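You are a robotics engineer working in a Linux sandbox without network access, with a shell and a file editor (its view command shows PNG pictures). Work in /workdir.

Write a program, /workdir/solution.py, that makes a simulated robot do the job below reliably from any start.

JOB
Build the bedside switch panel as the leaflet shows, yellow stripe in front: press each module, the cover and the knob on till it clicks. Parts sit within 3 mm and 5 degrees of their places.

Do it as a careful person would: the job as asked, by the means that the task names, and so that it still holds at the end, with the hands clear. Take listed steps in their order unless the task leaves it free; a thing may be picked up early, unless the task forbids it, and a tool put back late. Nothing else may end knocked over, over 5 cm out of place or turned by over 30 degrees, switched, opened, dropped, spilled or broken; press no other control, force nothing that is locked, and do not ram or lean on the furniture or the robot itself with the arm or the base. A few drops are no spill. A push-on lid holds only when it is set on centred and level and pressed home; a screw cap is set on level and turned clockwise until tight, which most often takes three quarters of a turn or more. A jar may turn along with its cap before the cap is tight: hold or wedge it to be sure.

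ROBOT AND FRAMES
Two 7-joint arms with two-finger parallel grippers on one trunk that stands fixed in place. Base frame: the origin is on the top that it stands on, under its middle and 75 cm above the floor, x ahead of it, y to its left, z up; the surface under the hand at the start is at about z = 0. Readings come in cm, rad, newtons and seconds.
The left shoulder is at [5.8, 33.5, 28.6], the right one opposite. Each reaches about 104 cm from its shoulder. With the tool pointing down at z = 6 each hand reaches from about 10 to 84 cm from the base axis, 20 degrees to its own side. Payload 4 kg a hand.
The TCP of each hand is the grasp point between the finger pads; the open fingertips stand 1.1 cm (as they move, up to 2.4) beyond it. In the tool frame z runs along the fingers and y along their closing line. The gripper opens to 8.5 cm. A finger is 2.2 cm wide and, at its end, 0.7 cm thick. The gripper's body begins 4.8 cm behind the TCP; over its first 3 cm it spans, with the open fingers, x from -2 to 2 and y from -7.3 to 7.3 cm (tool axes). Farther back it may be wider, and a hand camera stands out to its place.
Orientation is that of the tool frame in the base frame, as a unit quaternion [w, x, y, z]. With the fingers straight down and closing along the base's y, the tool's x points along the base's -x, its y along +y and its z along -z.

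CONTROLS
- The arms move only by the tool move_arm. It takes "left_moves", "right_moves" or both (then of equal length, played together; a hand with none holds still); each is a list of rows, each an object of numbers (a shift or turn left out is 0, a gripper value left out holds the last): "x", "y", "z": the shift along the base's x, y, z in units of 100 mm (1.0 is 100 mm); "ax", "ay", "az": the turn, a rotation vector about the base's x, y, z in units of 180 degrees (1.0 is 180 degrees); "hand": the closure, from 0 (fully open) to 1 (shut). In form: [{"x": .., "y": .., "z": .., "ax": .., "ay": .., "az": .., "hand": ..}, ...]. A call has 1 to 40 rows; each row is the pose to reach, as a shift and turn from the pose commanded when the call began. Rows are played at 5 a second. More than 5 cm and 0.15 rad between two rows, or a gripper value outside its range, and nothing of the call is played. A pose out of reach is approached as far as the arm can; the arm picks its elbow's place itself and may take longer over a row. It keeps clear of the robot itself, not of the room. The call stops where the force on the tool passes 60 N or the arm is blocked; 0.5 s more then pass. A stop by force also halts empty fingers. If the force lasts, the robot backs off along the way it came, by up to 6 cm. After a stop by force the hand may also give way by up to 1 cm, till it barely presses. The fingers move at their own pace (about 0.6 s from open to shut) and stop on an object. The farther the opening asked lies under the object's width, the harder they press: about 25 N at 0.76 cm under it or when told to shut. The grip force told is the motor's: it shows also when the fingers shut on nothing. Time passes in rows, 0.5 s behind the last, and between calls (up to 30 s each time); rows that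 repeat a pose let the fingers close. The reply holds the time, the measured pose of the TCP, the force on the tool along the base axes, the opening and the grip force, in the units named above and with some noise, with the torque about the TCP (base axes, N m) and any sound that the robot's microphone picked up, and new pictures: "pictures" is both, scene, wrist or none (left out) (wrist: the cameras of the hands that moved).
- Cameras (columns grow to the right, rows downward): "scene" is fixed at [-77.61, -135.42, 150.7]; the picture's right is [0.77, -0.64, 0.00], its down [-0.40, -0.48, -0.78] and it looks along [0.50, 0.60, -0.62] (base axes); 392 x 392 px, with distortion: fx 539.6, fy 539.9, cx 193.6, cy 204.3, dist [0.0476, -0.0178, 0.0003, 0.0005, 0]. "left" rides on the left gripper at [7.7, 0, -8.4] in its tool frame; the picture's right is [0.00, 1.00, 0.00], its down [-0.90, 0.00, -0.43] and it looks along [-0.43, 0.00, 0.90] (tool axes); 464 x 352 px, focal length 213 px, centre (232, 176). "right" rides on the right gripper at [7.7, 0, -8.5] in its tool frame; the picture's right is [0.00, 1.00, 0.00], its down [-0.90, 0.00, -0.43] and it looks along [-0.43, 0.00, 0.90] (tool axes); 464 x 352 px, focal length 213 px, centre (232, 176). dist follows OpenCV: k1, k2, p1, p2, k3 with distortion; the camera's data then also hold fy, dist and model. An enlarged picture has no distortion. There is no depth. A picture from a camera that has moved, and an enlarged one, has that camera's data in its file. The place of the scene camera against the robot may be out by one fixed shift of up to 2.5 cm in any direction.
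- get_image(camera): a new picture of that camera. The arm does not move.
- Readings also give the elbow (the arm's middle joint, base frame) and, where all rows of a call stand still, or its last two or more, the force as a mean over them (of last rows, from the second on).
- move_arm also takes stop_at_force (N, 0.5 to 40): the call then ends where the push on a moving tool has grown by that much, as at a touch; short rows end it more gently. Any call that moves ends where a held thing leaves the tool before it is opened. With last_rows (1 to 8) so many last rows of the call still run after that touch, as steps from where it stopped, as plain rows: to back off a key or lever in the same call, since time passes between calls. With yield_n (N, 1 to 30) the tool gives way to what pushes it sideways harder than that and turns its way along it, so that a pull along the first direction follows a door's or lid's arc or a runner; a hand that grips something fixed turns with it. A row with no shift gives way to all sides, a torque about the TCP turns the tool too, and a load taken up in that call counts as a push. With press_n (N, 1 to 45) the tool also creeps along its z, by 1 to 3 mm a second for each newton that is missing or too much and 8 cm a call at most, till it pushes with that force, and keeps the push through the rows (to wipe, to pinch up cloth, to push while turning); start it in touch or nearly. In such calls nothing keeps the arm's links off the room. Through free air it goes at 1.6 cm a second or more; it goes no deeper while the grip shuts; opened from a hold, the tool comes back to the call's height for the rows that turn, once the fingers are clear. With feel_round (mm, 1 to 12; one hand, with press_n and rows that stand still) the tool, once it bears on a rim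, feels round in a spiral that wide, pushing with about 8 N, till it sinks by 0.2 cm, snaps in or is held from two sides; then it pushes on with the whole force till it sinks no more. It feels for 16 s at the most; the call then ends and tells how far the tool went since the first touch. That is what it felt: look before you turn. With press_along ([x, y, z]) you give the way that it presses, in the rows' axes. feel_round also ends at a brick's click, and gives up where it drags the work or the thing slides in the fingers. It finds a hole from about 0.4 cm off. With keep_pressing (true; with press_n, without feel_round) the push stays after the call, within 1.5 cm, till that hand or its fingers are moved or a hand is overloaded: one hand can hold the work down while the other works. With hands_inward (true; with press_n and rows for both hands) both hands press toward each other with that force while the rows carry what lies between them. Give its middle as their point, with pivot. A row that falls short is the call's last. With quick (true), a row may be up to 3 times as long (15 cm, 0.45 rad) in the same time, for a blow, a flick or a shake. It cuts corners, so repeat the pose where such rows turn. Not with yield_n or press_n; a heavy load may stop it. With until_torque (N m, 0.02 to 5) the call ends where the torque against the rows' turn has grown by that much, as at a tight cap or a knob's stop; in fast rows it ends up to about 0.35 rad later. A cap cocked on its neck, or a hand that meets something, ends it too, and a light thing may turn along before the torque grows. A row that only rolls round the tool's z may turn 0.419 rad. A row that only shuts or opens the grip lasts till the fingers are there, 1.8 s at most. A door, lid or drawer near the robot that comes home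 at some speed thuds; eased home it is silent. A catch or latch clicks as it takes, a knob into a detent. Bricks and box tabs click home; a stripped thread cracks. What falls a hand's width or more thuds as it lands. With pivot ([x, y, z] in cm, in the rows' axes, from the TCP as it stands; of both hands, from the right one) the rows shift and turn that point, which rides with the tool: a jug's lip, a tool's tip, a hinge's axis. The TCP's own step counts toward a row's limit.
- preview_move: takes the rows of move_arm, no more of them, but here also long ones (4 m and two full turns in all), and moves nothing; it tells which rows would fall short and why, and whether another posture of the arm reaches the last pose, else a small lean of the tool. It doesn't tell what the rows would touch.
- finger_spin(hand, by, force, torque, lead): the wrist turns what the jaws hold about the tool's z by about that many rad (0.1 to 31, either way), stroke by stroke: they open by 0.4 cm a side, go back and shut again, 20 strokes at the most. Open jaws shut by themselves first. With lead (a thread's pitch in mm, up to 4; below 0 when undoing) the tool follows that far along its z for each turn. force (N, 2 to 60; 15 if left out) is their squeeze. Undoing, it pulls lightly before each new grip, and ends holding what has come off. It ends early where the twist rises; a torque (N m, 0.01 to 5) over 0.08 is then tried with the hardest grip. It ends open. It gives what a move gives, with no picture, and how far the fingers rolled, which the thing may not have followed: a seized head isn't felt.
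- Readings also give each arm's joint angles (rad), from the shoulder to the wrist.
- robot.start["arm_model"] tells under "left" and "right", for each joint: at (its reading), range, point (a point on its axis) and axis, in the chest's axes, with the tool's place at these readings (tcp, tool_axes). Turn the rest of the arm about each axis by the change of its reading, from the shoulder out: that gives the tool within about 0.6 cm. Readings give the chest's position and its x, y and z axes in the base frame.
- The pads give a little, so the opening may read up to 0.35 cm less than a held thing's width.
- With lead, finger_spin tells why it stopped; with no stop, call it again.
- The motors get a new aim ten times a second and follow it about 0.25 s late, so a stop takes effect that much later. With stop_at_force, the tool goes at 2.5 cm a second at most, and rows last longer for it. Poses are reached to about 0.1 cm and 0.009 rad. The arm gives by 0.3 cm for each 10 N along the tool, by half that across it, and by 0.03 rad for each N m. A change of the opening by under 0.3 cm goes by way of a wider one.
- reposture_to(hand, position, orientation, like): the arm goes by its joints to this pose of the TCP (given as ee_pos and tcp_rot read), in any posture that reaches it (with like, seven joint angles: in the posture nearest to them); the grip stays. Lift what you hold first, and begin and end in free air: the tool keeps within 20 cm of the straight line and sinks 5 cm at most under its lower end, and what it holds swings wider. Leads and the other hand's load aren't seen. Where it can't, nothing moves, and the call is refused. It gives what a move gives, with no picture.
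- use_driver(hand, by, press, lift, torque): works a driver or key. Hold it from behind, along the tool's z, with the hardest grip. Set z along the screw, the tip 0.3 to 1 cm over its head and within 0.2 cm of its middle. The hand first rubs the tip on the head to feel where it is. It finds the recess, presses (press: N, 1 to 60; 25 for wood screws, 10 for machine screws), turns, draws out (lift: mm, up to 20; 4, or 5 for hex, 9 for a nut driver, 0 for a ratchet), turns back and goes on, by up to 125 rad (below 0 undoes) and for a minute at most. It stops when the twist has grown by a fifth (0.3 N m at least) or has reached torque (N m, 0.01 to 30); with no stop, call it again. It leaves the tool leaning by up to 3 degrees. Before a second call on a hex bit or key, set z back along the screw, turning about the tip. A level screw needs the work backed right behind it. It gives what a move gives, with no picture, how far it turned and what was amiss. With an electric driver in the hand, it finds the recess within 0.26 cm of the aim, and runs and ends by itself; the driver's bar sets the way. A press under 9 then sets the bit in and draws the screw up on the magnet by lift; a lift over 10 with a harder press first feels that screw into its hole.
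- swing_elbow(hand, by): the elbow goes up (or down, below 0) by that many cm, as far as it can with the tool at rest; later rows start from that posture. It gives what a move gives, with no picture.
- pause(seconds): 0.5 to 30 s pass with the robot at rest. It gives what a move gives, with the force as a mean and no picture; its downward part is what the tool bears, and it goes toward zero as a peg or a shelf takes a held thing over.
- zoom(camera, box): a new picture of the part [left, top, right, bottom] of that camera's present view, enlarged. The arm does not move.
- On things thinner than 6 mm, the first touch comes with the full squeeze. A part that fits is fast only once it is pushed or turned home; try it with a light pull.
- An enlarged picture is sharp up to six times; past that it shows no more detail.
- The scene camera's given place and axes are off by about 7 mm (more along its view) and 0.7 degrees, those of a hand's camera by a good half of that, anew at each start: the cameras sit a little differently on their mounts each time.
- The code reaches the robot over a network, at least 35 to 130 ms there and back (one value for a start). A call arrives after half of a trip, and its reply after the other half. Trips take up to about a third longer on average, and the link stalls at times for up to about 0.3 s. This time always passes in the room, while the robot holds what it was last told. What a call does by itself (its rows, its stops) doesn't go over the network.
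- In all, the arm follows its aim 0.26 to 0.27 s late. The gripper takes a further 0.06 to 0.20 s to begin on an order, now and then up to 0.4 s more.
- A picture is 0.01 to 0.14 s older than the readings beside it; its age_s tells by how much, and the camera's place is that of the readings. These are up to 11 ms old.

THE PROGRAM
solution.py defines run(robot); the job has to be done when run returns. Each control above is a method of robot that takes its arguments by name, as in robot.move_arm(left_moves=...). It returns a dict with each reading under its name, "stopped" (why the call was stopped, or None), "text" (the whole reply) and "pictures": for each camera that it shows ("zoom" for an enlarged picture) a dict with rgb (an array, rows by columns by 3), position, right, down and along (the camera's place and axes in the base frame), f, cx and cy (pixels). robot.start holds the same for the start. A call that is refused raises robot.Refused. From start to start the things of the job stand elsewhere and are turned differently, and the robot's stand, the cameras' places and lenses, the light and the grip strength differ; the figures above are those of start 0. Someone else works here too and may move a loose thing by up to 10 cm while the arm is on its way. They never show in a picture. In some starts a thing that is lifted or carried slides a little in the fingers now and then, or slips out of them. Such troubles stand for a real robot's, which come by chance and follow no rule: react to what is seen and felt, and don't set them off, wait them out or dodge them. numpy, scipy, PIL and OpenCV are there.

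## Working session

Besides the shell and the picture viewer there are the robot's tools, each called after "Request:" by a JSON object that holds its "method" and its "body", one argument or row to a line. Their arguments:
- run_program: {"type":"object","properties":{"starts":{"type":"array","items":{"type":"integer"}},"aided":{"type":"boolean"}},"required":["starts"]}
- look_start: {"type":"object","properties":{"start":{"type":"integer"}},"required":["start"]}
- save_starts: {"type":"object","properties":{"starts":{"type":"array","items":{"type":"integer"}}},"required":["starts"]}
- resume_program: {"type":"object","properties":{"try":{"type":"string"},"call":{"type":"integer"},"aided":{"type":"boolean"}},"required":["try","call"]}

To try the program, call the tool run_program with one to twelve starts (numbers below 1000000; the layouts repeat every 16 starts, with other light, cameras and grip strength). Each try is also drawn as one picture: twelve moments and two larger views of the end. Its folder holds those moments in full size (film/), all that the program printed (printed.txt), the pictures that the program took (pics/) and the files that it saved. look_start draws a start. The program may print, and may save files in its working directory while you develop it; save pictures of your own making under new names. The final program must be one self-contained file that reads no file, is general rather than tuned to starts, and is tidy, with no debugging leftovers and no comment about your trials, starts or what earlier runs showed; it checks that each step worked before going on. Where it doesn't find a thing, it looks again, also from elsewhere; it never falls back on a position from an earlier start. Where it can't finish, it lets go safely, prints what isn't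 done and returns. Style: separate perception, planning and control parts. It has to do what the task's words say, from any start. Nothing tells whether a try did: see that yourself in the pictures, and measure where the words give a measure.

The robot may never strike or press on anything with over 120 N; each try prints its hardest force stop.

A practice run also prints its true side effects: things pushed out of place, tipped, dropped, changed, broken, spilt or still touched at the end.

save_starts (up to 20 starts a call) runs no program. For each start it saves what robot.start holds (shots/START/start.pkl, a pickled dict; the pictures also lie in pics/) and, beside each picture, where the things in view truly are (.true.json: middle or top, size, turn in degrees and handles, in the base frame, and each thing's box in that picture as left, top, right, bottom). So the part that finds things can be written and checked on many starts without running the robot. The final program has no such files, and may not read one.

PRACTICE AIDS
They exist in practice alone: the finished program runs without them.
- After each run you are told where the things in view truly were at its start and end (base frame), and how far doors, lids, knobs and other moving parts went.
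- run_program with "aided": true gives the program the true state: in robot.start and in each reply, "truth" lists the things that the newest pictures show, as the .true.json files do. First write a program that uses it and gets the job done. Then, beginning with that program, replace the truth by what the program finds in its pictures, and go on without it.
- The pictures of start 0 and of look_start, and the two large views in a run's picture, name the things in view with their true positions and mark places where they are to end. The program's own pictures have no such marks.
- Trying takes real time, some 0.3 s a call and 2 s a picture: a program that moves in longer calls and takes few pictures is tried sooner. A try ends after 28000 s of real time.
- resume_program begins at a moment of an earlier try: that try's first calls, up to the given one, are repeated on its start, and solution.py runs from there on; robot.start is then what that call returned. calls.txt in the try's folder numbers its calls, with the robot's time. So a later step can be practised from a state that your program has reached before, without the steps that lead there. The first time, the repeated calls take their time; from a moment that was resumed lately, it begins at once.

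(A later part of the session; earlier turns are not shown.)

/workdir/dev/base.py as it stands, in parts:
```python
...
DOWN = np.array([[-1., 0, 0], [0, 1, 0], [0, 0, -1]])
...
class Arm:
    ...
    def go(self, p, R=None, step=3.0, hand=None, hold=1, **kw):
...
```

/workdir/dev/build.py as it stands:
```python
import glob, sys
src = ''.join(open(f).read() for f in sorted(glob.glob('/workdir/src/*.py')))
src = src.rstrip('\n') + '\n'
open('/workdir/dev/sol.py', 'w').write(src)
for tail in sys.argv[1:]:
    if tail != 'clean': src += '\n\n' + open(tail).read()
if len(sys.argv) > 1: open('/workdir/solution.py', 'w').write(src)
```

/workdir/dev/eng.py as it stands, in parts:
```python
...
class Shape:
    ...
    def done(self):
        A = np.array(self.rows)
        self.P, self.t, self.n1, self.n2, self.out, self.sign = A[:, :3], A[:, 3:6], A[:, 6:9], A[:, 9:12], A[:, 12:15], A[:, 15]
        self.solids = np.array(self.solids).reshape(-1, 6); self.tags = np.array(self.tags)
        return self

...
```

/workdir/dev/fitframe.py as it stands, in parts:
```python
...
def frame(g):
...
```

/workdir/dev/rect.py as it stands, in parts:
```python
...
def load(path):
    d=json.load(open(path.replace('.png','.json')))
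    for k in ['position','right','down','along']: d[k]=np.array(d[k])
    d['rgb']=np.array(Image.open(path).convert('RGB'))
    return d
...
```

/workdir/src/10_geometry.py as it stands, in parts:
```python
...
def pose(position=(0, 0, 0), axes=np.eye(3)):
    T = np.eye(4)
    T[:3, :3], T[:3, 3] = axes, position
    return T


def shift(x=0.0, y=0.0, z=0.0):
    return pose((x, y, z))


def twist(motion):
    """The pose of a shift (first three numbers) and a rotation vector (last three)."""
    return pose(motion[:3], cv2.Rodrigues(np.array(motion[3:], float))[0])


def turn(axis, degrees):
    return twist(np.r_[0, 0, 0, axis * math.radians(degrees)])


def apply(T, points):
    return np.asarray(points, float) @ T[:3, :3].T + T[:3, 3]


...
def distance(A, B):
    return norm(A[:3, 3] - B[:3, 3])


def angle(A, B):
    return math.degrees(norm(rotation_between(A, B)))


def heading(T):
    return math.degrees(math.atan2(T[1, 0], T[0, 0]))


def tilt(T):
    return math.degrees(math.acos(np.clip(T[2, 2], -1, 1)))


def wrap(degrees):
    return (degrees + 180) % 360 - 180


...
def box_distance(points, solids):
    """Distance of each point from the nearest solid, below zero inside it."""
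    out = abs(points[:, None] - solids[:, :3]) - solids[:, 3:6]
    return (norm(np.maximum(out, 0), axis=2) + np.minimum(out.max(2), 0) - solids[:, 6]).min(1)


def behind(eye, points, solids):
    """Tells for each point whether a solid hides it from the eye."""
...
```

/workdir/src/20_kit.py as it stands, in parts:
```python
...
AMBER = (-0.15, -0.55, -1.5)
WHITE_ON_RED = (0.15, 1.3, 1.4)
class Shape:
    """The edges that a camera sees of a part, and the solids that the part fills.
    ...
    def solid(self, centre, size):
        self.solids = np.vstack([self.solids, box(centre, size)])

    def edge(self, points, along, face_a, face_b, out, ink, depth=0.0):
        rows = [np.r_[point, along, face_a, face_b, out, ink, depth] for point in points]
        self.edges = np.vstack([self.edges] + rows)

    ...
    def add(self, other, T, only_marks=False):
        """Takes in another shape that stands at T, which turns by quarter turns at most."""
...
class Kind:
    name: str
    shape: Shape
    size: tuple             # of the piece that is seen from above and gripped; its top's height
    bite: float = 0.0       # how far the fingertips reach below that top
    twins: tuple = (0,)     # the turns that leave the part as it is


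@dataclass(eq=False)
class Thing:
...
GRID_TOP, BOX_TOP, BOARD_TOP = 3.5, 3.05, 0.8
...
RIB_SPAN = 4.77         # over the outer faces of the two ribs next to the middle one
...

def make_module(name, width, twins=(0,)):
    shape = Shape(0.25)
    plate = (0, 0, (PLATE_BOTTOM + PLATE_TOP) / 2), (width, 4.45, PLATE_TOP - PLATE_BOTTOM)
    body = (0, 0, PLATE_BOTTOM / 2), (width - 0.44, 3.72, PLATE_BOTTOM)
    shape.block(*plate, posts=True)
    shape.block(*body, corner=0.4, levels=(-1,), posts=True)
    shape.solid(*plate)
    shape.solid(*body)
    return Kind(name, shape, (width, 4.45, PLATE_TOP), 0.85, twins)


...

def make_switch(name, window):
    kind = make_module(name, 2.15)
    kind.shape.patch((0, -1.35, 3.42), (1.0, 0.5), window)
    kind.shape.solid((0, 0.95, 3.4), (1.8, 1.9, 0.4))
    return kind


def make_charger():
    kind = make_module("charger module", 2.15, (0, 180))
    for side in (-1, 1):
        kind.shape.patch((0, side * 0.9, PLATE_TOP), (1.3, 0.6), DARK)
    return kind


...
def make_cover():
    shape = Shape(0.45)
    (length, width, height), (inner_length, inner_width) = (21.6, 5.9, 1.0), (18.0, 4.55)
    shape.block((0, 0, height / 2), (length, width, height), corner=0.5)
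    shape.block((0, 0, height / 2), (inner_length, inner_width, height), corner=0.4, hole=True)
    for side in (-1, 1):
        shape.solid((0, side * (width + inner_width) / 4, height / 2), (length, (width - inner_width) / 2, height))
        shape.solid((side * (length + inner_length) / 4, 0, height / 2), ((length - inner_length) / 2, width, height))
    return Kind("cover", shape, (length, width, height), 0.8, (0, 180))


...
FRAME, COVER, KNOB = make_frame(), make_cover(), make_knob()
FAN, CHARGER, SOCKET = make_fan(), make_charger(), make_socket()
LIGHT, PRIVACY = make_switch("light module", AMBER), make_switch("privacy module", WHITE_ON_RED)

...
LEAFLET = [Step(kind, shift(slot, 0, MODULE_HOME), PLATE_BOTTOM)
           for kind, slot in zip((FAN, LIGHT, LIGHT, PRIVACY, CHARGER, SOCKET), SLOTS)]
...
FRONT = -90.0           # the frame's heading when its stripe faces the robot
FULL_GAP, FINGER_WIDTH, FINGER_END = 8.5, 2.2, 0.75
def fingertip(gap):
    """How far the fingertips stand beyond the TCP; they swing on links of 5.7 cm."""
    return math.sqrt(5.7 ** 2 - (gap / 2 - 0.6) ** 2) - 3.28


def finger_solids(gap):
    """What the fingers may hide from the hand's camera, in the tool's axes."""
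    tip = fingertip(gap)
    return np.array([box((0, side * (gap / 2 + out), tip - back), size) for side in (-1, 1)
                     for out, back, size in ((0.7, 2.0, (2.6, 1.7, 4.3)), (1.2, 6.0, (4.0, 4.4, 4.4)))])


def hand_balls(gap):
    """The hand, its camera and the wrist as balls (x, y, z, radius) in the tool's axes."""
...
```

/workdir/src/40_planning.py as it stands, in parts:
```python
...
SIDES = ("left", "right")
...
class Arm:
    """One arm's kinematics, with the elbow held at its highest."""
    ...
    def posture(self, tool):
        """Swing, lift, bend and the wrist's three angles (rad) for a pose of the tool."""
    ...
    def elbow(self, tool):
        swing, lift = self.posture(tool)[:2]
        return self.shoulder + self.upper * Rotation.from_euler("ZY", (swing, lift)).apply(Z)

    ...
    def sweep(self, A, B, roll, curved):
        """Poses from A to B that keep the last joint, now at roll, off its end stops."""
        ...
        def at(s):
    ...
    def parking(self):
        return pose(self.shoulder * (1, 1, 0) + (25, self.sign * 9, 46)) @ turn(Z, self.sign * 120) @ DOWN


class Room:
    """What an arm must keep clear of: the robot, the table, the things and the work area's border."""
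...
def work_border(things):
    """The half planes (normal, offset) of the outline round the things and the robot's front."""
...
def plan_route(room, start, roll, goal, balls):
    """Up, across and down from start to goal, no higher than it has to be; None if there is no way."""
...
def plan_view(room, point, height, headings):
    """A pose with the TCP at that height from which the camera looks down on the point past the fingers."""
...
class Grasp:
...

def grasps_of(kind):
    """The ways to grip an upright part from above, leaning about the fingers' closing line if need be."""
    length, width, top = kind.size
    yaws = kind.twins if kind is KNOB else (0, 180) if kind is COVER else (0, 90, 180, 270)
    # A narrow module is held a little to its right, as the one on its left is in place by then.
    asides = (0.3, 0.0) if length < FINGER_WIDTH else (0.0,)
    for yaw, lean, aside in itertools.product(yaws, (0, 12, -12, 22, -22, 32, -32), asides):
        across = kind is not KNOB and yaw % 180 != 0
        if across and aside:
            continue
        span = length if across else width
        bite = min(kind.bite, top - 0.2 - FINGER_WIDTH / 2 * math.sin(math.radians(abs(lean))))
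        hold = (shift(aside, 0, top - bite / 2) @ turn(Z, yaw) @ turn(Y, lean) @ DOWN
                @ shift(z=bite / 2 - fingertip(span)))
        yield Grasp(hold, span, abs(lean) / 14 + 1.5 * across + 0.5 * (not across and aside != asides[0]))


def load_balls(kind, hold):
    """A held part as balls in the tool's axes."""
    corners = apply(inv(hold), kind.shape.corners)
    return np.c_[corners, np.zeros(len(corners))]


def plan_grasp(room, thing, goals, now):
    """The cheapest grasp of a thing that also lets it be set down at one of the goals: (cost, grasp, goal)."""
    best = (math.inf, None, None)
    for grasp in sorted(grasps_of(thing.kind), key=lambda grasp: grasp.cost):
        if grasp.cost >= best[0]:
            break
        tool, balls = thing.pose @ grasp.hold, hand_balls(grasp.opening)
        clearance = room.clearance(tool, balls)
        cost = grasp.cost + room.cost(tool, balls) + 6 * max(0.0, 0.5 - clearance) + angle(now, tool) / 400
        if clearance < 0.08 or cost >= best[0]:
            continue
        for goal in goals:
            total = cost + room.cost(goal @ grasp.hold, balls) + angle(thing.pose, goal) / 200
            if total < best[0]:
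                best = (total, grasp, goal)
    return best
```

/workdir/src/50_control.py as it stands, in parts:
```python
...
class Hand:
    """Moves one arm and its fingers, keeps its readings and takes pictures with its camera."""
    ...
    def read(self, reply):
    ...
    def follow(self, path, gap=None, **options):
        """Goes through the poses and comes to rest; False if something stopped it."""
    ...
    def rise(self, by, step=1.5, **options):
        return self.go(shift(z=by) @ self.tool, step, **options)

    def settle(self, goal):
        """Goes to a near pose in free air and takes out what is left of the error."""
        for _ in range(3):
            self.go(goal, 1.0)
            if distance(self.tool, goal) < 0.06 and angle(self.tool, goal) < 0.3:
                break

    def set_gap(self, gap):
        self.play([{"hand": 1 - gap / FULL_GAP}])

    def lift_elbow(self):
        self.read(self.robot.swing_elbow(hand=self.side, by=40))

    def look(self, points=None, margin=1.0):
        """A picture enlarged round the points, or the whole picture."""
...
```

```bash
cd /workdir/src
cat > 30_perception.py <<'E'
# ======================================================================================
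# Perception
# ======================================================================================

SEARCH_AREA = np.array([(4.0, -62.0), (48.0, 62.0)])
SURE = 0.62             # the likeness from which a part counts as seen
# How far (cm, rad) a fit may move a part along and about its axes.
ON_A_LEVEL = (2, 2, 0, 0, 0, 0.5)
ANY_HEIGHT = (2, 2, 1, 0.01, 0.01, 0.5)
IN_THE_HAND = (1, 0.1, 0.5, 0.005, 0.2, 0.02)


def camera_pose(picture):
    axes = np.array([picture["right"], picture["down"], picture["along"]]).T
    return pose(picture["position"], Rotation.from_matrix(axes).as_matrix())


class View:
    """A picture from a hand's camera, with the pose and the opening of that hand."""

    def __init__(self, picture, tool, gap, correction):
        self.given, self.correction = camera_pose(picture), correction
        self.focal, self.centre = picture["f"], np.array([picture["cx"], picture["cy"]])
        self.image = cv2.GaussianBlur(picture["rgb"].astype(np.float32), (0, 0), 0.7)
        self.tool, self.gap = tool, gap

    @property
    def camera(self):
        return self.given @ self.correction

    def project(self, points):
        seen = apply(inv(self.camera), points)
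        return self.centre + self.focal * seen[..., :2] / np.maximum(seen[..., 2:], 0.1)

    def scale(self, point):
        """Pixels to the centimetre at the point."""
        return self.focal / max(apply(inv(self.camera), point)[2], 1.0)

    def contains(self, pixels):
        return ((pixels > 3) & (pixels < np.array(self.image.shape[1::-1]) - 3)).all(-1)

    def sample(self, pixels):
        where = (pixels - 0.5).astype(np.float32).reshape(len(pixels), -1, 2)
        colours = cv2.remap(self.image, where, None, cv2.INTER_LINEAR, borderMode=cv2.BORDER_REPLICATE)
        return colours.reshape(pixels.shape[:-1] + (3,))

    def plan(self, height, density):
        """The search area at that height seen from straight above: places, log colours and what is in view."""
        xs, ys = (np.arange(low, high, 1 / density) for low, high in SEARCH_AREA.T)
        places = np.dstack(np.broadcast_arrays(xs[None, :], ys[:, None], height))
        pixels = self.project(places)
        return places, np.log(self.sample(pixels) + 10), self.contains(pixels)


def visible_edges(view, shape, T, others):
    """Indices of the shape's edge points that stand out against something behind them in the view."""
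    eye, points = view.camera[:3, 3], apply(T, shape.points)
    facing = [((apply(inv(T), eye) - shape.points) * normal).sum(1) > 0 for normal in shape.faces]
    chosen = np.flatnonzero((facing[0] != facing[1]) & view.contains(view.project(points)))
    covers = [(shape.solids, T), (finger_solids(view.gap), view.tool)]
    for solids, place in covers + [(other.kind.shape.solids, other.pose) for other in others]:
        chosen = chosen[~behind(apply(inv(place), eye), apply(inv(place), points[chosen]), solids)]
    return chosen


def match_edges(view, shape, T, reach, others):
    """Looks across each visible edge, within reach (cm), for the step in colour: index, pixel, normal, weight."""
    chosen = visible_edges(view, shape, T, others)
    if not len(chosen):
        return chosen, np.zeros((0, 2)), np.zeros((0, 2)), np.zeros(0)
    points = shape.points[chosen]
    pixels = view.project(apply(T, points))
    along = view.project(apply(T, points + 0.01 * shape.along[chosen])) - pixels
    along /= norm(along, axis=1, keepdims=True) + 1e-12
    outward = view.project(apply(T, points + 0.01 * shape.out[chosen])) - pixels
    normal = along[:, ::-1] * (-1, 1)
    normal *= np.where((outward * normal).sum(1, keepdims=True) < 0, -1, 1)

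    span = max(2, round(reach * view.scale(T[:3, 3])))
    offsets = np.arange(-span - 2, span + 3.0)
    profile = view.sample(pixels[:, None, None] + offsets[:, None, None] * normal[:, None, None]
                          + np.array([[-1.0], [0.0], [1.0]]) * along[:, None, None]).mean(2)
    steps = profile[:, :-2] - profile[:, 2:]
    size = norm(steps, axis=2)
    ink = shape.ink[chosen]
    right_way = (steps * ink[:, None]).sum(2) >= 0.4 * size * norm(ink, axis=1, keepdims=True)
    peaks = (size[:, 1:-1] >= size[:, :-2]) & (size[:, 1:-1] > size[:, 2:]) & right_way[:, 1:-1]
    score = peaks * np.sqrt(size[:, 1:-1]) * np.exp(-0.7 * (offsets[2:-2] / span) ** 2)
    rows, best = np.arange(len(chosen)), score.argmax(1)
    before, top, after = (size[rows, best + k] for k in range(3))
    offset = offsets[2 + best] + np.clip(0.5 * (before - after) / np.minimum(before - 2 * top + after, -1e-6), -0.5, 0.5)
    weight = np.clip((top - 4) / 14, 0, 1) * (score[rows, best] > 0)
    return chosen, pixels + offset[:, None] * normal, normal, weight


def align_edges(views, shape, place, slack, reach, others=()):
    """Finds the numbers, each near zero by its slack, for which place(numbers) puts the shape on its edges."""
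    slack = np.array(slack, float)
    numbers, free = np.zeros(len(slack)), np.eye(len(slack))[slack > 0]
    prior = 1 / slack[slack > 0] ** 2

    def misses(trial):
        T = place(trial)
        return np.concatenate([((view.project(apply(T, shape.points[chosen])) - pixels) * normal).sum(1)
                               for view, (chosen, pixels, normal, _) in zip(views, matches)])

    for share in (1, 0.6, 0.3, 0.15, 0.1):
        T = place(numbers)
        matches = [match_edges(view, shape, T, share * reach, others) for view in views]
        weight = np.concatenate([match[3] for match in matches])
        tolerance = np.concatenate([np.full(len(match[0]), max(0.7, 0.4 * share * reach * view.scale(T[:3, 3])))
                                    for view, match in zip(views, matches)])
        miss = misses(numbers)
        slope = np.stack([(misses(numbers + 1e-4 * unit) - miss) / 1e-4 for unit in free], 1)
        change = np.zeros(len(free))
        for _ in range(4):
            trust = weight / (1 + ((miss + slope @ change) / tolerance) ** 2) ** 2 / tolerance ** 2
            change = -np.linalg.solve(slope.T @ (trust[:, None] * slope) + np.diag(prior),
                                      slope.T @ (trust * miss) + prior * (free @ numbers))
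        numbers = numbers + change @ free
    return place(numbers)


def fit(views, shape, T, slack, reach=0.4, others=(), pivot=None):
    """The pose near T at which the shape fits the views; slack counts along the pivot's axes."""
    pivot = T if pivot is None else pivot
    rest = inv(pivot) @ T
    return align_edges(views, shape, lambda motion: pivot @ twist(motion) @ rest, slack, reach, others)


def likeness(views, shape, T, others=()):
    """From 0 to 1: the share of the outline that is there, or of the markings, whichever is less."""
    outline, marks = [], []
    for view in views:
        chosen, pixels, normal, weight = match_edges(view, shape, T, 0.08, others)
        points, marked = shape.points[chosen], shape.marked[chosen]
        miss = abs(((view.project(apply(T, points)) - pixels) * normal).sum(1))
        outline += list(((miss < max(1.0, 0.05 * view.scale(T[:3, 3]))) & (weight > 0.1))[~marked])
        if marked.any():
            points, chosen = points[marked], chosen[marked]
            inside, outside = (view.sample(view.project(apply(T, points + by * shape.out[chosen])))
                               for by in (-shape.depth[chosen], 0.18))
            step, ink = np.log((inside + 10) / (outside + 10)), shape.ink[chosen]
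            agreement, strength = (step * ink).sum(1) / norm(ink, axis=1), norm(step, axis=1)
            marks += list((agreement > 0.88 * strength) & (agreement > 0.2 * norm(ink, axis=1)))
    if len(outline) < 16 or (shape.marked.any() and len(marks) < 6):
        return 0.0
    return min(np.mean(outline), np.mean(marks or [1.0]))


def redness(view, kind, T):
    """The log of red over blue on the part's top, just inside its edge."""
    shape = kind.shape
    top = (abs(shape.points[:, 2] - kind.size[2]) < 0.01) & ~shape.marked
    pixels = view.project(apply(T, shape.points[top] - 0.25 * shape.out[top] * (1, 1, 0)))
    colours = view.sample(pixels) + 10
    return float(np.median(np.log(colours[:, 0] / colours[:, 2])))


def outline_peaks(view, kind, level, count):
    """The poses on a level at which the edges of the part's top fit the view best."""
    shape, length = kind.shape, max(kind.size[:2])
    density = 4 if length > 10 else 8
    places, colours, valid = view.plan(level + kind.size[2], 2 * density)
    valid = cv2.erode(valid.astype(np.uint8), np.ones((5, 5)))
    left, top, width, height = cv2.boundingRect(valid)
    if min(width, height) < 8:
        return []
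    places, colours, valid = (a[top:top + height, left:left + width] for a in (places, colours, valid))
    colours = cv2.GaussianBlur(colours, (0, 0), 1.0)
    gx, gy = (cv2.Sobel(colours, cv2.CV_32F, *order, scale=1 / 4) for order in ((1, 0), (0, 1)))
    power = (gx * gx + gy * gy).sum(2)
    gain = valid / (power + 0.12 ** 2)
    fields = [cv2.GaussianBlur(field.sum(2) * gain, (0, 0), 1.6)[::2, ::2] for field in (gx * gx - gy * gy, 2 * gx * gy)]

    on_top = abs(shape.points[:, 2] - kind.size[2]) < 0.2
    radius = math.ceil(norm(shape.points[on_top, :2], axis=1).max() * density) + 1
    yaws = np.arange(0, 360 / len(kind.twins), 3 if length > 10 else 7.5)
    scores = []
    for yaw in yaws:
        cells = np.rint(apply(turn(Z, yaw), shape.points[on_top])[:, :2] * density).astype(int) + radius
        across = np.arctan2(shape.along[on_top, 1], shape.along[on_top, 0]) + math.radians(yaw + 90)
        scores.append(0)
        for field, weights in zip(fields, (np.cos(2 * across), np.sin(2 * across))):
            template = np.zeros((2 * radius + 1,) * 2, np.float32)
            np.add.at(template, (cells[:, 1], cells[:, 0]), weights / len(cells))
            scores[-1] = scores[-1] + cv2.filter2D(field, -1, template, borderType=cv2.BORDER_CONSTANT)
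    best, which = np.max(scores, 0), np.argmax(scores, 0)
    rows, columns = np.nonzero((best >= cv2.dilate(best, np.ones((7, 7)))) & (best > 0.15))
    order = np.argsort(-best[rows, columns])[:count]
    return [shift(*places[2 * r, 2 * c, :2], level) @ turn(Z, yaws[which[r, c]]) for r, c in zip(rows[order], columns[order])]


def find(view, kind, level_at, count=8):
    """The upright parts of a kind in the view, the clearest first; level_at tells what they stand on."""
    quarter_turns = (0, 90, 180, 270) if kind.size[0] > 0.9 * kind.size[1] > 0.8 * kind.size[0] else (0, 180)
    found = []
    for peak in outline_peaks(view, kind, BOARD_TOP, count):
        level = level_at(kind, peak[:2, 3])
        eye, top = view.camera[:3, 3], peak[:3, 3] + kind.size[2] * Z
        peak[:3, 3] += (level - BOARD_TOP) * (eye - top) / (eye - top)[2]
        for yaw in [0] + [yaw for yaw in quarter_turns if yaw not in kind.twins and kind is not KNOB]:
            T = fit([view], kind.shape, peak @ turn(Z, yaw), ON_A_LEVEL)
            if kind.redness[0] < redness(view, kind, T) < kind.redness[1]:
                found.append((likeness([view], kind.shape, T), T))
    kept = []
    for score, T in sorted(found, key=lambda pair: -pair[0]):
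        if score > SURE and all(distance(T, other.pose) > 1.8 for other in kept):
            kept.append(Thing(kind, T))
    return kept


def find_boards(views):
    """The blue boards on which the parts lie ready."""
    density, mask = 3, 0
    for view in views:
        places, colours, valid = view.plan(BOARD_TOP, density)
        blueness = colours[..., 2] - colours[..., 0]
        mask = mask | (valid & (blueness > np.percentile(blueness[valid], 97) - 0.25)).astype(np.uint8)
    mask = cv2.morphologyEx(mask, cv2.MORPH_OPEN, np.ones((2, 2)))
    count, labels = cv2.connectedComponents(cv2.dilate(mask, np.ones((3 * density, 3 * density))))
    boards = []
    for label in range(1, count):
        points = places[(labels == label) & (mask > 0)][:, :2].astype(np.float32)
        if len(points) > 90 * density ** 2:
            (x, y), size, yaw = cv2.minAreaRect(points)
            shape = Shape(1)
            shape.solid((0, 0, BOARD_TOP / 2), (*size, BOARD_TOP))
            boards.append(Thing(Kind("board", shape, (*size, BOARD_TOP)), shift(x, y) @ turn(Z, yaw)))
    return boards


def calibrate(views, frame_pose):
    """The error of a camera's mount and the frame's pose, from views of the frame from several sides."""
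    def place(numbers):
        for view in views:
            view.correction = known @ twist(numbers[:6])
        return frame_pose @ twist(numbers[6:])

    for reach in (1.2, 0.4):
        known = views[0].correction
        frame_pose = align_edges(views, FRAME.shape, place, (0.3,) * 3 + (0.006,) * 3 + ON_A_LEVEL, reach)
    return views[0].correction, frame_pose


def measure_held(views, kind, T):
    """The pose of the part in the fingers, which was at T before it may have slid; None if it isn't there."""
    pivot = views[0].tool @ shift(z=fingertip(views[0].gap) - 0.4)
    best = (0.0, None)
    for x, z, degrees in itertools.product((0, -0.6, 0.6), (0, 0.5), (0, -14, 14, -28, 28)):
        guess = pivot @ shift(x, 0, z) @ turn(Y, degrees) @ inv(pivot) @ T
        guess = fit(views, kind.shape, guess, IN_THE_HAND, pivot=pivot)
        best = max(best, (likeness(views, kind.shape, guess), guess), key=lambda pair: pair[0])
        if best[0] > 0.8:
            break
    return best[1] if best[0] > 0.5 else None


E
python3 - <<'E'
import re
p='/workdir/src/20_kit.py'; s=open(p).read()
s=s.replace("""    twins: tuple = (0,)     # the turns that leave the part as it is
""","""    twins: tuple = (0,)     # the turns that leave the part as it is
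    redness: tuple = (-0.4, 0.5)    # the range of log(red / blue) on its top
""")
s=s.replace("""def make_switch(name, window):
    kind = make_module(name, 2.15)
""","""def make_switch(name, window, **colour):
    kind = make_module(name, 2.15, **colour)
""")
s=s.replace("def make_module(name, width, twins=(0,)):","def make_module(name, width, **traits):").replace("PLATE_TOP), 0.85, twins)","PLATE_TOP), 0.85, **traits)").replace('2.15, (0, 180))','2.15, twins=(0, 180))')
s=s.replace('0.8, (0, 180))','0.8, (0, 180), (0.3, 1.2))')
s=s.replace('''LIGHT, PRIVACY = make_switch("light module", AMBER), make_switch("privacy module", WHITE_ON_RED)''','''LIGHT = make_switch("light module", AMBER)
PRIVACY = make_switch("privacy module", WHITE_ON_RED, redness=(0.6, 4.0))''')
open(p,'w').write(s)

p='/workdir/src/40_planning.py'; s=open(p).read()
a=s.index('def grasps_of(kind):')
s=s[:a]+'''def grasps_of(kind):
    """The ways to grip an upright part from above, leaning about the fingers' closing line if need be."""
    length, width, top = kind.size
    yaws = kind.twins if kind is KNOB else (0, 180) if kind is COVER else (0, 90, 180, 270)
    for yaw, lean in itertools.product(yaws, (0, 12, -12, 22, -22, 32, -32)):
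        across = kind is not KNOB and yaw % 180 != 0
        span = length if across else width
        # A narrow module is held a little to its right, as the one on its left is in place by then.
        asides = (0.3, 0.0) if length < FINGER_WIDTH and not across else (0.0,)
        dip = FINGER_WIDTH / 2 * math.sin(math.radians(abs(lean)))
        for aside, bite in itertools.product(asides, {kind.bite, max(0.5, kind.bite - dip)}):
            hold = (shift(aside, 0, top - bite / 2) @ turn(Z, yaw) @ turn(Y, lean) @ DOWN
                    @ shift(z=bite / 2 - fingertip(span)))
            yield Grasp(hold, span, abs(lean) / 14 + 1.5 * across + 1.5 * (asides[0] - aside) + 3 * (kind.bite - bite))


def load_balls(kind, hold):
    """A held part as balls in the tool's axes."""
    corners = apply(inv(hold), kind.shape.corners)
    return np.c_[corners, np.zeros(len(corners))]


def release_height(room, tool, grasp):
    """How far above that pose the fingers have to let go, so as to touch nothing."""
    balls = np.vstack([hand_balls(grasp.width), hand_balls(grasp.opening)])
    return next((z for z in np.arange(0, 3, 0.1) if room.clearance(shift(z=z) @ tool, balls) > 0.1), 3.0)


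def plan_grasp(room, thing, goals, play, now):
    """The cheapest grasp of a thing that can bring it to within play above one of the goals: cost, grasp, goal."""
    best = (math.inf, None, None)
    for grasp in sorted(grasps_of(thing.kind), key=lambda grasp: grasp.cost):
        if grasp.cost >= best[0]:
            break
        tool, balls = thing.pose @ grasp.hold, hand_balls(grasp.opening)
        clearance = room.clearance(tool, balls, pick=True)
        cost = grasp.cost + room.cost(tool, balls) + 6 * max(0.0, 0.5 - clearance) + angle(now, tool) / 400
        for goal in goals if clearance > 0.08 else ():
            total = cost + angle(thing.pose, goal) / 200
            if total < best[0]:
                height = release_height(room, goal @ grasp.hold, grasp)
                total += height + room.cost(shift(z=height) @ goal @ grasp.hold, balls)
                if total < best[0] and height <= play:
                    best = (total, grasp, goal)
    return best


def plan_turning_spot(room, frame):
    """The place nearest to the frame at which it can be turned all round, or else the roomiest."""
    spots = np.array(list(itertools.product(np.arange(19, 32, 0.5), np.arange(-25, 25, 0.5), (0.4,))))
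    space = [box_distance(spots + 4 * Z, room.robot) + 1, 3.5 - (spots[:, :2] @ room.border[:, :2].T + room.border[:, 2]).max(1)]
    space += [box_distance(apply(inv(thing.pose), spots), thing.kind.shape.solids) for thing in room.things]
    merit = np.minimum(np.min(space, 0), 15.0) - 0.03 * norm(spots - frame.pose[:3, 3], axis=1)
    return spots[merit.argmax()] * (1, 1, 0)


def plan_frame_grasp(room, frame, spot):
    """The pinch on two ribs with which the frame goes to the spot and turns to the front: cost, hold, stations."""
    stations = [frame.pose, pose(spot, frame.pose[:3, :3]), pose(spot) @ turn(Z, FRONT)]
    holds = [shift(z=2.3) @ turn(Z, yaw) @ DOWN @ shift(z=-fingertip(RIB_SPAN)) for yaw in (90, 270)]
    options = [(sum(room.cost(T @ hold, hand_balls(RIB_SPAN + 1)) for T in stations)
                + 0.1 * abs(np.diff([room.arm.posture(T @ hold)[5] for T in stations])).sum(), hold, stations)
               for hold in holds]
    return min(options, key=lambda option: option[0])


def plan_press(room, spot, gap, now):
    """A pose with the fingertips flat on the spot, whose axes are the frame's: cost, pose."""
    tools = [spot @ turn(Z, yaw) @ DOWN @ shift(z=-fingertip(gap)) for yaw in (0, 90, 180, 270)]
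    return min(((room.cost(shift(z=1) @ tool, hand_balls(gap)) + angle(now, tool) / 400, tool) for tool in tools),
               key=lambda option: option[0])


'''
s=s.replace("room.clearance(tool, balls, pick=True)","room.clearance(tool, balls)")
s=s.replace("turn(Z, self.sign * 120) @ DOWN","turn(Z, 180) @ DOWN")
open(p,'w').write(s)
E
cat > 60_job.py <<'E'
# ======================================================================================
# The job
# ======================================================================================

HOVER = 6.3             # a carried part's bottom then clears everything on the panel
VIEW_HEIGHT = 30.0
RAIL_TOP = 1.6


class Setback(Exception):
    """A step went wrong; it can be tried again after a new look."""


class Job:
    def __init__(self, robot):
        self.robot = robot
        self.hands = {side: Hand(robot, side) for side in SIDES}
        self.arms = {side: Arm(robot.start, side) for side in SIDES}
        self.border = np.array([(1.0, 0, -60), (0, 1.0, -60), (0, -1.0, -60)])
        self.frame, self.boards, self.loose, self.done = None, [], [], []

    # ---- moving about ----------------------------------------------------------------

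    def room(self, side, *without):
        things = self.boards + self.loose + ([self.frame] if self.frame else [])
        other = self.arms[SIDES[side == "left"]]
        return Room(self.arms[side], other, self.border, [thing for thing in things if thing not in without])

    def move(self, side, goal, gap=None, load=None):
        hand, arm = self.hands[side], self.arms[side]
        balls = hand_balls(max(hand.gap, gap or 0))
        path = plan_route(self.room(side), hand.tool, hand.roll, goal, balls if load is None else np.vstack([balls, load]))
        if path is None:
            raise Setback(f"the {side} arm has no clear way")
        if not hand.follow(path, gap) or distance(hand.tool, goal) > 1.0:
            raise Setback(f"the {side} arm was stopped on its way")
        if norm(hand.elbow - arm.elbow(hand.tool)) > 8:
            hand.lift_elbow()

    def park(self, side):
        if distance(self.hands[side].tool, self.arms[side].parking()) > 2:
            self.move(side, self.arms[side].parking(), FULL_GAP)

    def travel(self, side, goal, gap=None, load=None):
        self.park(SIDES[side == "left"])
        self.move(side, goal, gap, load)

    # ---- looking ---------------------------------------------------------------------

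    def level_at(self, kind, place):
        for board in self.boards:
            if box_distance(apply(inv(board.pose), [np.r_[place, BOARD_TOP / 2]]), board.kind.shape.solids)[0] < 0:
                return RAIL_TOP if kind is COVER else BOARD_TOP
        return 0.0

    def look_down(self, point, height=VIEW_HEIGHT, headings=(180, 135, 225, 90, 270), sides=SIDES):
        """Brings the camera of the handier arm over the point and gives that hand."""
        options = {side: plan_view(self.room(side), point, height, headings) for side in sides}
        side = min(options, key=lambda side: options[side][0] + norm(self.arms[side].shoulder[:2] - point[:2]) / 20)
        self.travel(side, options[side][1], FULL_GAP)
        return self.hands[side]

    def survey(self):
        """Finds the boards and the frame, and takes the cameras' mounting errors out."""
        for hand in self.hands.values():
            hand.rise(max(0.0, VIEW_HEIGHT + 4 - hand.tool[2, 3]), 3.0)
        for side in SIDES:
            self.park(side)
        views = [self.look_down(np.array([25.0, y]), sides=[side]).look() for side, y in (("right", -18), ("left", 18))]
        self.boards = find_boards(views)
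        frames = [frame for view in views for frame in find(view, FRAME, self.level_at, 4)]
        if not frames:
            raise Setback("the frame is not in sight")
        self.frame = frames[0]
        self.border = work_border(self.boards + [self.frame])
        for side in ("right", "left")[::-1]:
            views = [self.look_down(self.frame.pose[:3, 3], 17.0, (yaw, yaw + 25, yaw - 25), [side]).look(self.frame.corners)
                     for yaw in (90, 180, 270)]
            self.hands[side].correction, self.frame.pose = calibrate(views, self.frame.pose)
        for board in self.boards:
            self.scan(board.pose[:3, 3])

    def scan(self, point, **viewpoint):
        """Renews what is known of the loose parts round a point."""
        hand = self.look_down(point, **viewpoint)
        view = hand.look(np.r_[point[:2], 3.0] + np.array([(-9, -12, 0), (9, 12, 0)]), 1.5)
        kinds = {step.kind for step in LEAFLET[len(self.done):]}
        self.loose = [thing for thing in self.loose if not view.contains(view.project(thing.corners)).all()]
        for kind in sorted(kinds, key=lambda kind: kind.name):
            for thing in find(view, kind, self.level_at):
                self.loose = [old for old in self.loose if distance(old.pose, thing.pose) > 1.8] + [thing]

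    def remeasure(self, hand, thing, slack, reach=0.6):
        """Renews a loose part's pose from close by and tells how far it is from where it was thought to be."""
        view = hand.look(thing.corners)
        T = fit([view], thing.kind.shape, thing.pose, slack, reach, [other for other in self.loose if other is not thing])
        if likeness([view], thing.kind.shape, T) < SURE:
            raise Setback(f"the {thing.kind.name} is no longer where it was")
        moved, thing.pose = abs(apply(T, thing.kind.shape.corners) - thing.corners).max(), T
        return moved

    # ---- the frame -------------------------------------------------------------------

    def face_frame(self):
        for _ in range(4):
            if abs(wrap(heading(self.frame.pose) - FRONT)) < 8 and self.frame.pose[0, 3] > 18:
                return
            spot = plan_turning_spot(self.room("left", self.frame), self.frame)
            options = {side: plan_frame_grasp(self.room(side, self.frame), self.frame, spot) for side in SIDES}
            side = min(options, key=lambda side: options[side][0])
            hand, (_, hold, stations) = self.hands[side], options[side]
            self.travel(side, shift(z=7) @ self.frame.pose @ hold, RIB_SPAN + 1.1)
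            self.frame.pose = fit([hand.look(self.frame.corners)], FRAME.shape, self.frame.pose, ON_A_LEVEL)
            hand.settle(shift(z=2) @ self.frame.pose @ hold)
            hand.go(self.frame.pose @ hold, 0.3, stop_at_force=6)
            hand.set_gap(0)
            lifted = [shift(z=1.0) @ T @ hold for T in stations]
            hand.go(lifted[0], 0.3)
            hand.go(lifted[1], 1.0)
            hand.follow(self.arms[side].sweep(lifted[1], lifted[2], hand.roll, False))
            hand.go(stations[2] @ hold, 0.3)
            hand.set_gap(RIB_SPAN + 1.1)
            hand.rise(7)
            self.frame.pose = stations[2]
            self.frame.pose = fit([hand.look(self.frame.corners)], FRAME.shape, self.frame.pose, ON_A_LEVEL, 1.0)

    # ---- one step of the leaflet -----------------------------------------------------

    def goals(self, step):
        return [self.frame.pose @ step.home @ turn(Z, twin) for twin in step.kind.twins]

    def choose(self, step):
        options = []
        for thing in self.loose:
            for side in SIDES if thing.kind is step.kind else ():
                cost, grasp, goal = plan_grasp(self.room(side, thing), thing, self.goals(step), step.entry - 0.7, self.hands[side].tool)
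                options.append((cost + norm(self.arms[side].shoulder - thing.pose[:3, 3]) / 100, side, thing, grasp, goal))
        if not options or min(option[0] for option in options) == math.inf:
            raise Setback(f"no {step.kind.name} can be gripped")
        return min(options, key=lambda option: option[0])[1:]

    def pick(self, side, thing, grasp):
        hand = self.hands[side]
        self.travel(side, shift(z=7) @ thing.pose @ grasp.hold, grasp.opening)
        self.remeasure(hand, thing, ANY_HEIGHT)
        hand.settle(shift(z=2.5) @ thing.pose @ grasp.hold)
        if not hand.go(thing.pose @ grasp.hold, 0.3, stop_at_force=5):
            raise Setback(f"the fingers met something at the {thing.kind.name}")
        if self.remeasure(hand, thing, ON_A_LEVEL) > 0.35:
            raise Setback(f"the {thing.kind.name} has moved")
        hand.set_gap(0)
        if abs(hand.gap - grasp.width) > 0.4:
            raise Setback(f"the {thing.kind.name} was not gripped")
        self.loose.remove(thing)

    def align(self, side, step, grasp, goal):
        """Brings the held part over its place; gives the tool's pose with the part at home."""
        hand, hold, home = self.hands[side], grasp.hold, inv(self.frame.pose) @ goal
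        up = shift(z=HOVER - step.home[2, 3])
        self.travel(side, up @ goal @ hold, load=load_balls(step.kind, hold))
        for _ in range(5):
            if abs(hand.gap - grasp.width) > 0.4:
                raise Setback(f"the {step.kind.name} slipped out of the fingers")
            held = Thing(step.kind, hand.tool @ inv(hold))
            views = [hand.look(), hand.look(np.vstack([held.corners, Thing(step.kind, self.frame.pose @ home).corners]))]
            held.pose = measure_held(views, step.kind, held.pose)
            if held.pose is None:
                raise Setback(f"the {step.kind.name} is not seen in the fingers")
            self.frame.pose = fit(views, self.frame.kind.shape, self.frame.pose, ON_A_LEVEL, others=[held])
            if likeness(views, self.frame.kind.shape, self.frame.pose, [held]) < 0.5:
                raise Setback("the frame is no longer where it was")
            hold = inv(held.pose) @ hand.tool
            tool = self.frame.pose @ home @ hold
            if distance(up @ tool, hand.tool) < 0.5 and angle(tool, hand.tool) < 3:
                return tool
            hand.go(up @ tool, 1.0)
        raise Setback(f"the {step.kind.name} could not be lined up")

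    def insert(self, side, step, grasp, tool):
        hand = self.hands[side]
        release = release_height(self.room(side), tool, grasp)
        hand.settle(shift(z=step.entry + 0.4) @ tool)
        hand.go(shift(z=max(release, step.entry - 0.9)) @ tool, 0.12, stop_at_force=9)
        if hand.tool[2, 3] - tool[2, 3] > step.entry - 0.4:
            raise Setback(f"the {step.kind.name} does not go in")
        hand.go(shift(z=release or -0.6) @ tool, 0.12, stop_at_force=17)
        hand.set_gap(grasp.opening)
        hand.rise(6)

    def press(self, step):
        for x in (-9.9, 9.9) if step.kind is COVER else (0.0,):
            spot, gap = self.frame.pose @ step.home @ shift(x, 0, step.kind.size[2]), 2.0 if step.kind is FAN else 0.0
            options = {side: plan_press(self.room(side), spot, gap, self.hands[side].tool) for side in SIDES}
            side = min(options, key=lambda side: options[side][0] + distance(self.hands[side].tool, spot) / 60)
            hand, tool = self.hands[side], options[side][1]
            self.travel(side, shift(z=step.entry + 1.5) @ tool, gap)
            hand.go(shift(z=-1.0) @ tool, 0.15, stop_at_force=24)
            hand.rise(5)

    def mount(self, step):
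        side, thing, grasp, goal = self.choose(step)
        self.pick(side, thing, grasp)
        tool = self.align(side, step, grasp, goal)
        clicks = sum(hand.clicks for hand in self.hands.values())
        self.insert(side, step, grasp, tool)
        if clicks == sum(hand.clicks for hand in self.hands.values()):
            self.press(step)
        panel = Shape(1).add(self.frame.kind.shape, np.eye(4)).add(step.kind.shape, step.home, only_marks=True)
        self.frame.kind = Kind("panel", panel, FRAME.size)
        self.done.append(step)

    def run(self):
        self.survey()
        self.face_frame()
        for step in LEAFLET:
            self.mount(step)
        for side in SIDES:
            self.park(side)


def run(robot):
    Job(robot).run()
E
cat > ../dev/tail_rec.py <<'E'
import pickle, traceback, time
_NAMES = ('module', 'frame', 'cover plate', 'knob')
class Recorder:
    def __init__(self, robot):
        self._r, self.start, self.Refused, self.log = robot, robot.start, robot.Refused, [('start', {}, robot.start)]
    def __getattr__(self, name):
        def call(**kw):
            r = getattr(self._r, name)(**kw)
            self.log.append((name, kw, r))
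            n = len(self.log) - 1
            if r.get('stopped') or r.get('heard') or 'out of reach' in r.get('text', ''):
                s = 'left' if ('left_moves' in kw or kw.get('hand') == 'left') else 'right'
                ex = [l for l in r['text'].split('\n') if not l.startswith(('left_', 'right_', 'chest', 'time_s')) and 'allow a turn' not in l]
                print(f'   [{n}] {name} {r.get("time_s")} {r.get(s + "_ee_pos")} F={r.get(s + "_wrist_force")} gap={r.get(s + "_finger_gap")}', ' | '.join(ex)[:150])
            return r
        return call
def _trace(name):
    f = getattr(Job, name)
    def g(self, *a, **k):
        def d(x):
            if isinstance(x, str): return x
            if isinstance(x, Step): return x.kind.name
            if isinstance(x, Thing): return f'{x.kind.name}@{np.round(x.pose[:3, 3], 1)},{heading(x.pose):.0f},{tilt(x.pose):.0f}'
            if isinstance(x, Grasp): return f'g(w={x.width},c={x.cost:.1f},lean={180 - tilt(x.hold):.0f})'
            return ''
        print(f'[{len(self.robot.log) - 1}] {name}', *[d(x) for x in a])
        try:
            return f(self, *a, **k)
        except Setback as e:
            if not getattr(e, 'told', 0): print(f'[{len(self.robot.log) - 1}] SETBACK', e); e.told = 1
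            raise
    setattr(Job, name, g)
for _n in ('face_frame', 'pick', 'press', 'scan'):
    if hasattr(Job, _n): _trace(_n)
_run = run
def run(robot):
    rec = Recorder(robot); t0 = time.process_time()
    try:
        _run(rec)
    except Exception:
        print(traceback.format_exc()[-600:])
    print('calls', len(rec.log), 'pictures', sum(n == 'zoom' for n, _, _ in rec.log), 'cpu', round(time.process_time() - t0))
    for _, _, r in rec.log[1:]:
        for p in r.get('pictures', {}).values():
            p['png'] = cv2.imencode('.png', p.pop('rgb'))[1]
    pickle.dump(rec.log, open('log.pkl', 'wb'))
E
cd /workdir; python3 dev/build.py dev/tail_rec.py; export OMP_NUM_THREADS=1
cat > dev/t_plan.py <<'E'
import sys; sys.path.insert(0,'dev')
from sol import *
import pickle, json, glob, time
np.set_printoptions(precision=2,suppress=True,linewidth=170)
st=pickle.load(open('shots/0/start.pkl','rb'))
a=Arm(st,'left'); print(a.shoulder,a.upper,a.fore,a.hand)
T=pose([24.57,3.26,11.62],Rotation.from_quat([-0.7,0.714,0,-0.001]).as_matrix()); print(a.posture(T),a.elbow(T),'real',[0.953, 0.391, -0.072, 2.098, 0.042, 0.654, 0.539])
b=Arm(st,'right'); T=pose([30.02,-29.93,31.89])@DOWN; print(b.posture(T),b.elbow(T),'real',[-0.065, -0.15, -0.155, 1.955, -0.024, 1.335, 3.06])
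print(angle(a.sweep(T,T,3.0,False)[-1],T))
E
python3 dev/t_plan.py
```

```text
[ 6.01 33.   28.57] 42.08292171415858 31.445661067943853 30.95000161550884
[-1.01  0.39  2.1  -0.    0.65  0.58] [14.46 19.51 67.53] real [0.953, 0.391, -0.072, 2.098, 0.042, 0.654, 0.539]
[ 0.13 -0.15  1.96 -0.    1.34 -3.01] [ -0.31 -33.81  70.17] real [-0.065, -0.15, -0.155, 1.955, -0.024, 1.335, 3.06]
1.3598221109101316e-14
```

Request:
{"method": "run_program", "body": {
  "starts": [0],
  "aided": true
}}

```text
start 0: the program ran to its end; ended at 142 s after 47 calls; force stops 0; side effects: none; picture: runs/009_start0/film.png
truly, at the start (base frame, cm): switch frame middle [24.6, -0.2, 1.8], turned -91.0 degrees; fan module middle [22.0, 22.0, 3.0], turned -90.0 degrees; light module middle [31.0, 19.0, 2.6], turned -90.0 degrees; light module middle [22.0, 32.0, 2.6], turned -90.0 degrees; privacy module middle [29.3, 31.0, 2.6], turned -52.0 degrees; charger module middle [29.5, 24.6, 2.5], turned 158.0 degrees; three pin module middle [22.0, -22.0, 2.5], turned -90.0 degrees; fan knob middle [22.0, -32.0, 1.6], turned -90.0 degrees; cover plate middle [31.0, -27.0, 2.1], turned -90.0 degrees; kettle switch middle [47.8, 18.4, 19.7], turned to 0.0 degrees (shut 0.0, open 14.0); kettle lid middle [48.4, 28.6, 19.2], turned to -0.0 degrees (shut 0.0, open 80.0); kettle middle [48.2, 25.8, 10.8], turned -93.0 degrees; switch panel leaflet middle [51.2, -27.7, 13.3], turned -90.0 degrees; kettle base middle [48.3, 28.5, 1.2], turned -93.0 degrees; kettle cord middle [59.2, 15.6, 0.4]; kettle plug middle [67.9, 41.0, 7.0], turned -90.0 degrees
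truly, at the end (base frame, cm): switch frame middle [24.6, -0.2, 1.8], turned -91.0 degrees; fan module middle [23.1, 14.7, 2.8], turned -91.0 degrees; light module middle [31.0, 19.0, 2.6], turned -90.0 degrees; light module middle [22.0, 32.0, 2.6], turned -90.0 degrees; privacy module middle [29.3, 31.0, 2.6], turned -52.0 degrees; charger module middle [29.5, 24.6, 2.5], turned 158.0 degrees; three pin module middle [22.0, -22.0, 2.5], turned -90.0 degrees; fan knob middle [22.0, -32.0, 1.6], turned -90.0 degrees; cover plate middle [31.0, -27.0, 2.1], turned -90.0 degrees; module board middle [26.5, 25.5, 0.4], turned -90.0 degrees; kettle switch middle [47.8, 18.4, 19.7], turned to 0.0 degrees (shut 0.0, open 14.0); kettle middle [48.2, 25.8, 10.8], turned -93.0 degrees; kettle lid middle [48.4, 28.6, 19.2], turned to -0.0 degrees (shut 0.0, open 80.0); kettle base middle [48.3, 28.5, 1.2], turned -93.0 degrees; middle desk drawer middle [12.0, -15.2, -12.2], slid to 0.0 (shut 0.0, open 35.0); hair dryer middle [46.0, 72.4, 41.8], turned -89.0 degrees
truly, parts that move: kettle switch turns from 0 (shut) to 14 (open) degrees: 0 at the start, 0 to 0 on the way, 0 at the end; kettle lid turns from 0 (shut) to 80 (open) degrees: -0 at the start, -0 to -0 on the way, -0 at the end; middle desk drawer slides from 0 (shut) to 350 (open) mm: 0 at the start, 0 to 0 on the way, 0 at the end; left desk drawer slides from 0 (shut) to 350 (open) mm: 0 at the start, 0 to 0 on the way, 0 at the end
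   [8] swing_elbow 23.3 [25.05, -17.87, 29.95] F=[0.1, 0.3, -0.4] gap=8.5 right hand out of reach, approached as far as the arm can: row 1
   [12] swing_elbow 32.5 [25.04, 17.97, 30.01] F=[-0.2, 0.7, -0.1] gap=8.51 left hand out of reach, approached as far as the arm can: row 1
   [15] swing_elbow 48.1 [24.77, 2.61, 16.92] F=[0.4, 0.6, 0.3] gap=8.51 left hand out of reach, approached as far as the arm can: row 1
   [22] swing_elbow 63.2 [31.06, 41.86, 45.84] F=[0.2, -0.4, -0.1] gap=8.51 left hand out of reach, approached as far as the arm can: row 1
   [26] swing_elbow 73.7 [21.96, -0.07, 17.06] F=[0.1, 0.1, -0.5] gap=8.5 right hand out of reach, approached as far as the arm can: row 1
   [29] swing_elbow 80.0 [24.63, -2.86, 16.94] F=[0.1, -0.8, 0.7] gap=8.5 right hand out of reach, approached as far as the arm can: row 1
[30] scan 
[32] scan 
[35] face_frame
[35] pick right fan module@[22.1 22.1  0.8],-90,0 g(w=4.45,c=0.0,lean=0)
   [37] swing_elbow 123.3 [30.87, 41.73, 45.99] F=[0.4, 0.6, -0.2] gap=8.51 left hand out of reach, approached as far as the arm can: row 1
   [47] move_arm 141.8 [24.7, 6.22, 11.42] F=[1.6, 0.0, 0.0] gap=0.01 stopped in row 12 (right hand): the held thing left the tool; the commanded pose is now the measured one
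n run
    self.mount(step)
    ~~~~~~~~~~^^^^^^
  File "solution.py", line 1103, in mount
    tool = self.align(side, step, grasp, goal)
  File "solution.py", line 1060, in align
    self.travel(side, up @ goal @ hold, load=load_balls(step.kind, hold))
    ~~~~~~~~~~~^^^^^^^^^^^^^^^^^^^^^^^^^^^^^^^^^^^^^^^^^^^^^^^^^^^^^^^^^^
  File "solution.py", line 946, in travel
    self.move(side, goal, gap, load)
    ~~~~~~~~~^^^^^^^^^^^^^^^^^^^^^^^
  File "solution.py", line 936, in move
    raise Setback(f"the {side} arm was stopped on its way")
<run_path>.Setback: the right arm was stopped on its way

calls 48 pictures 12 cpu 38
```

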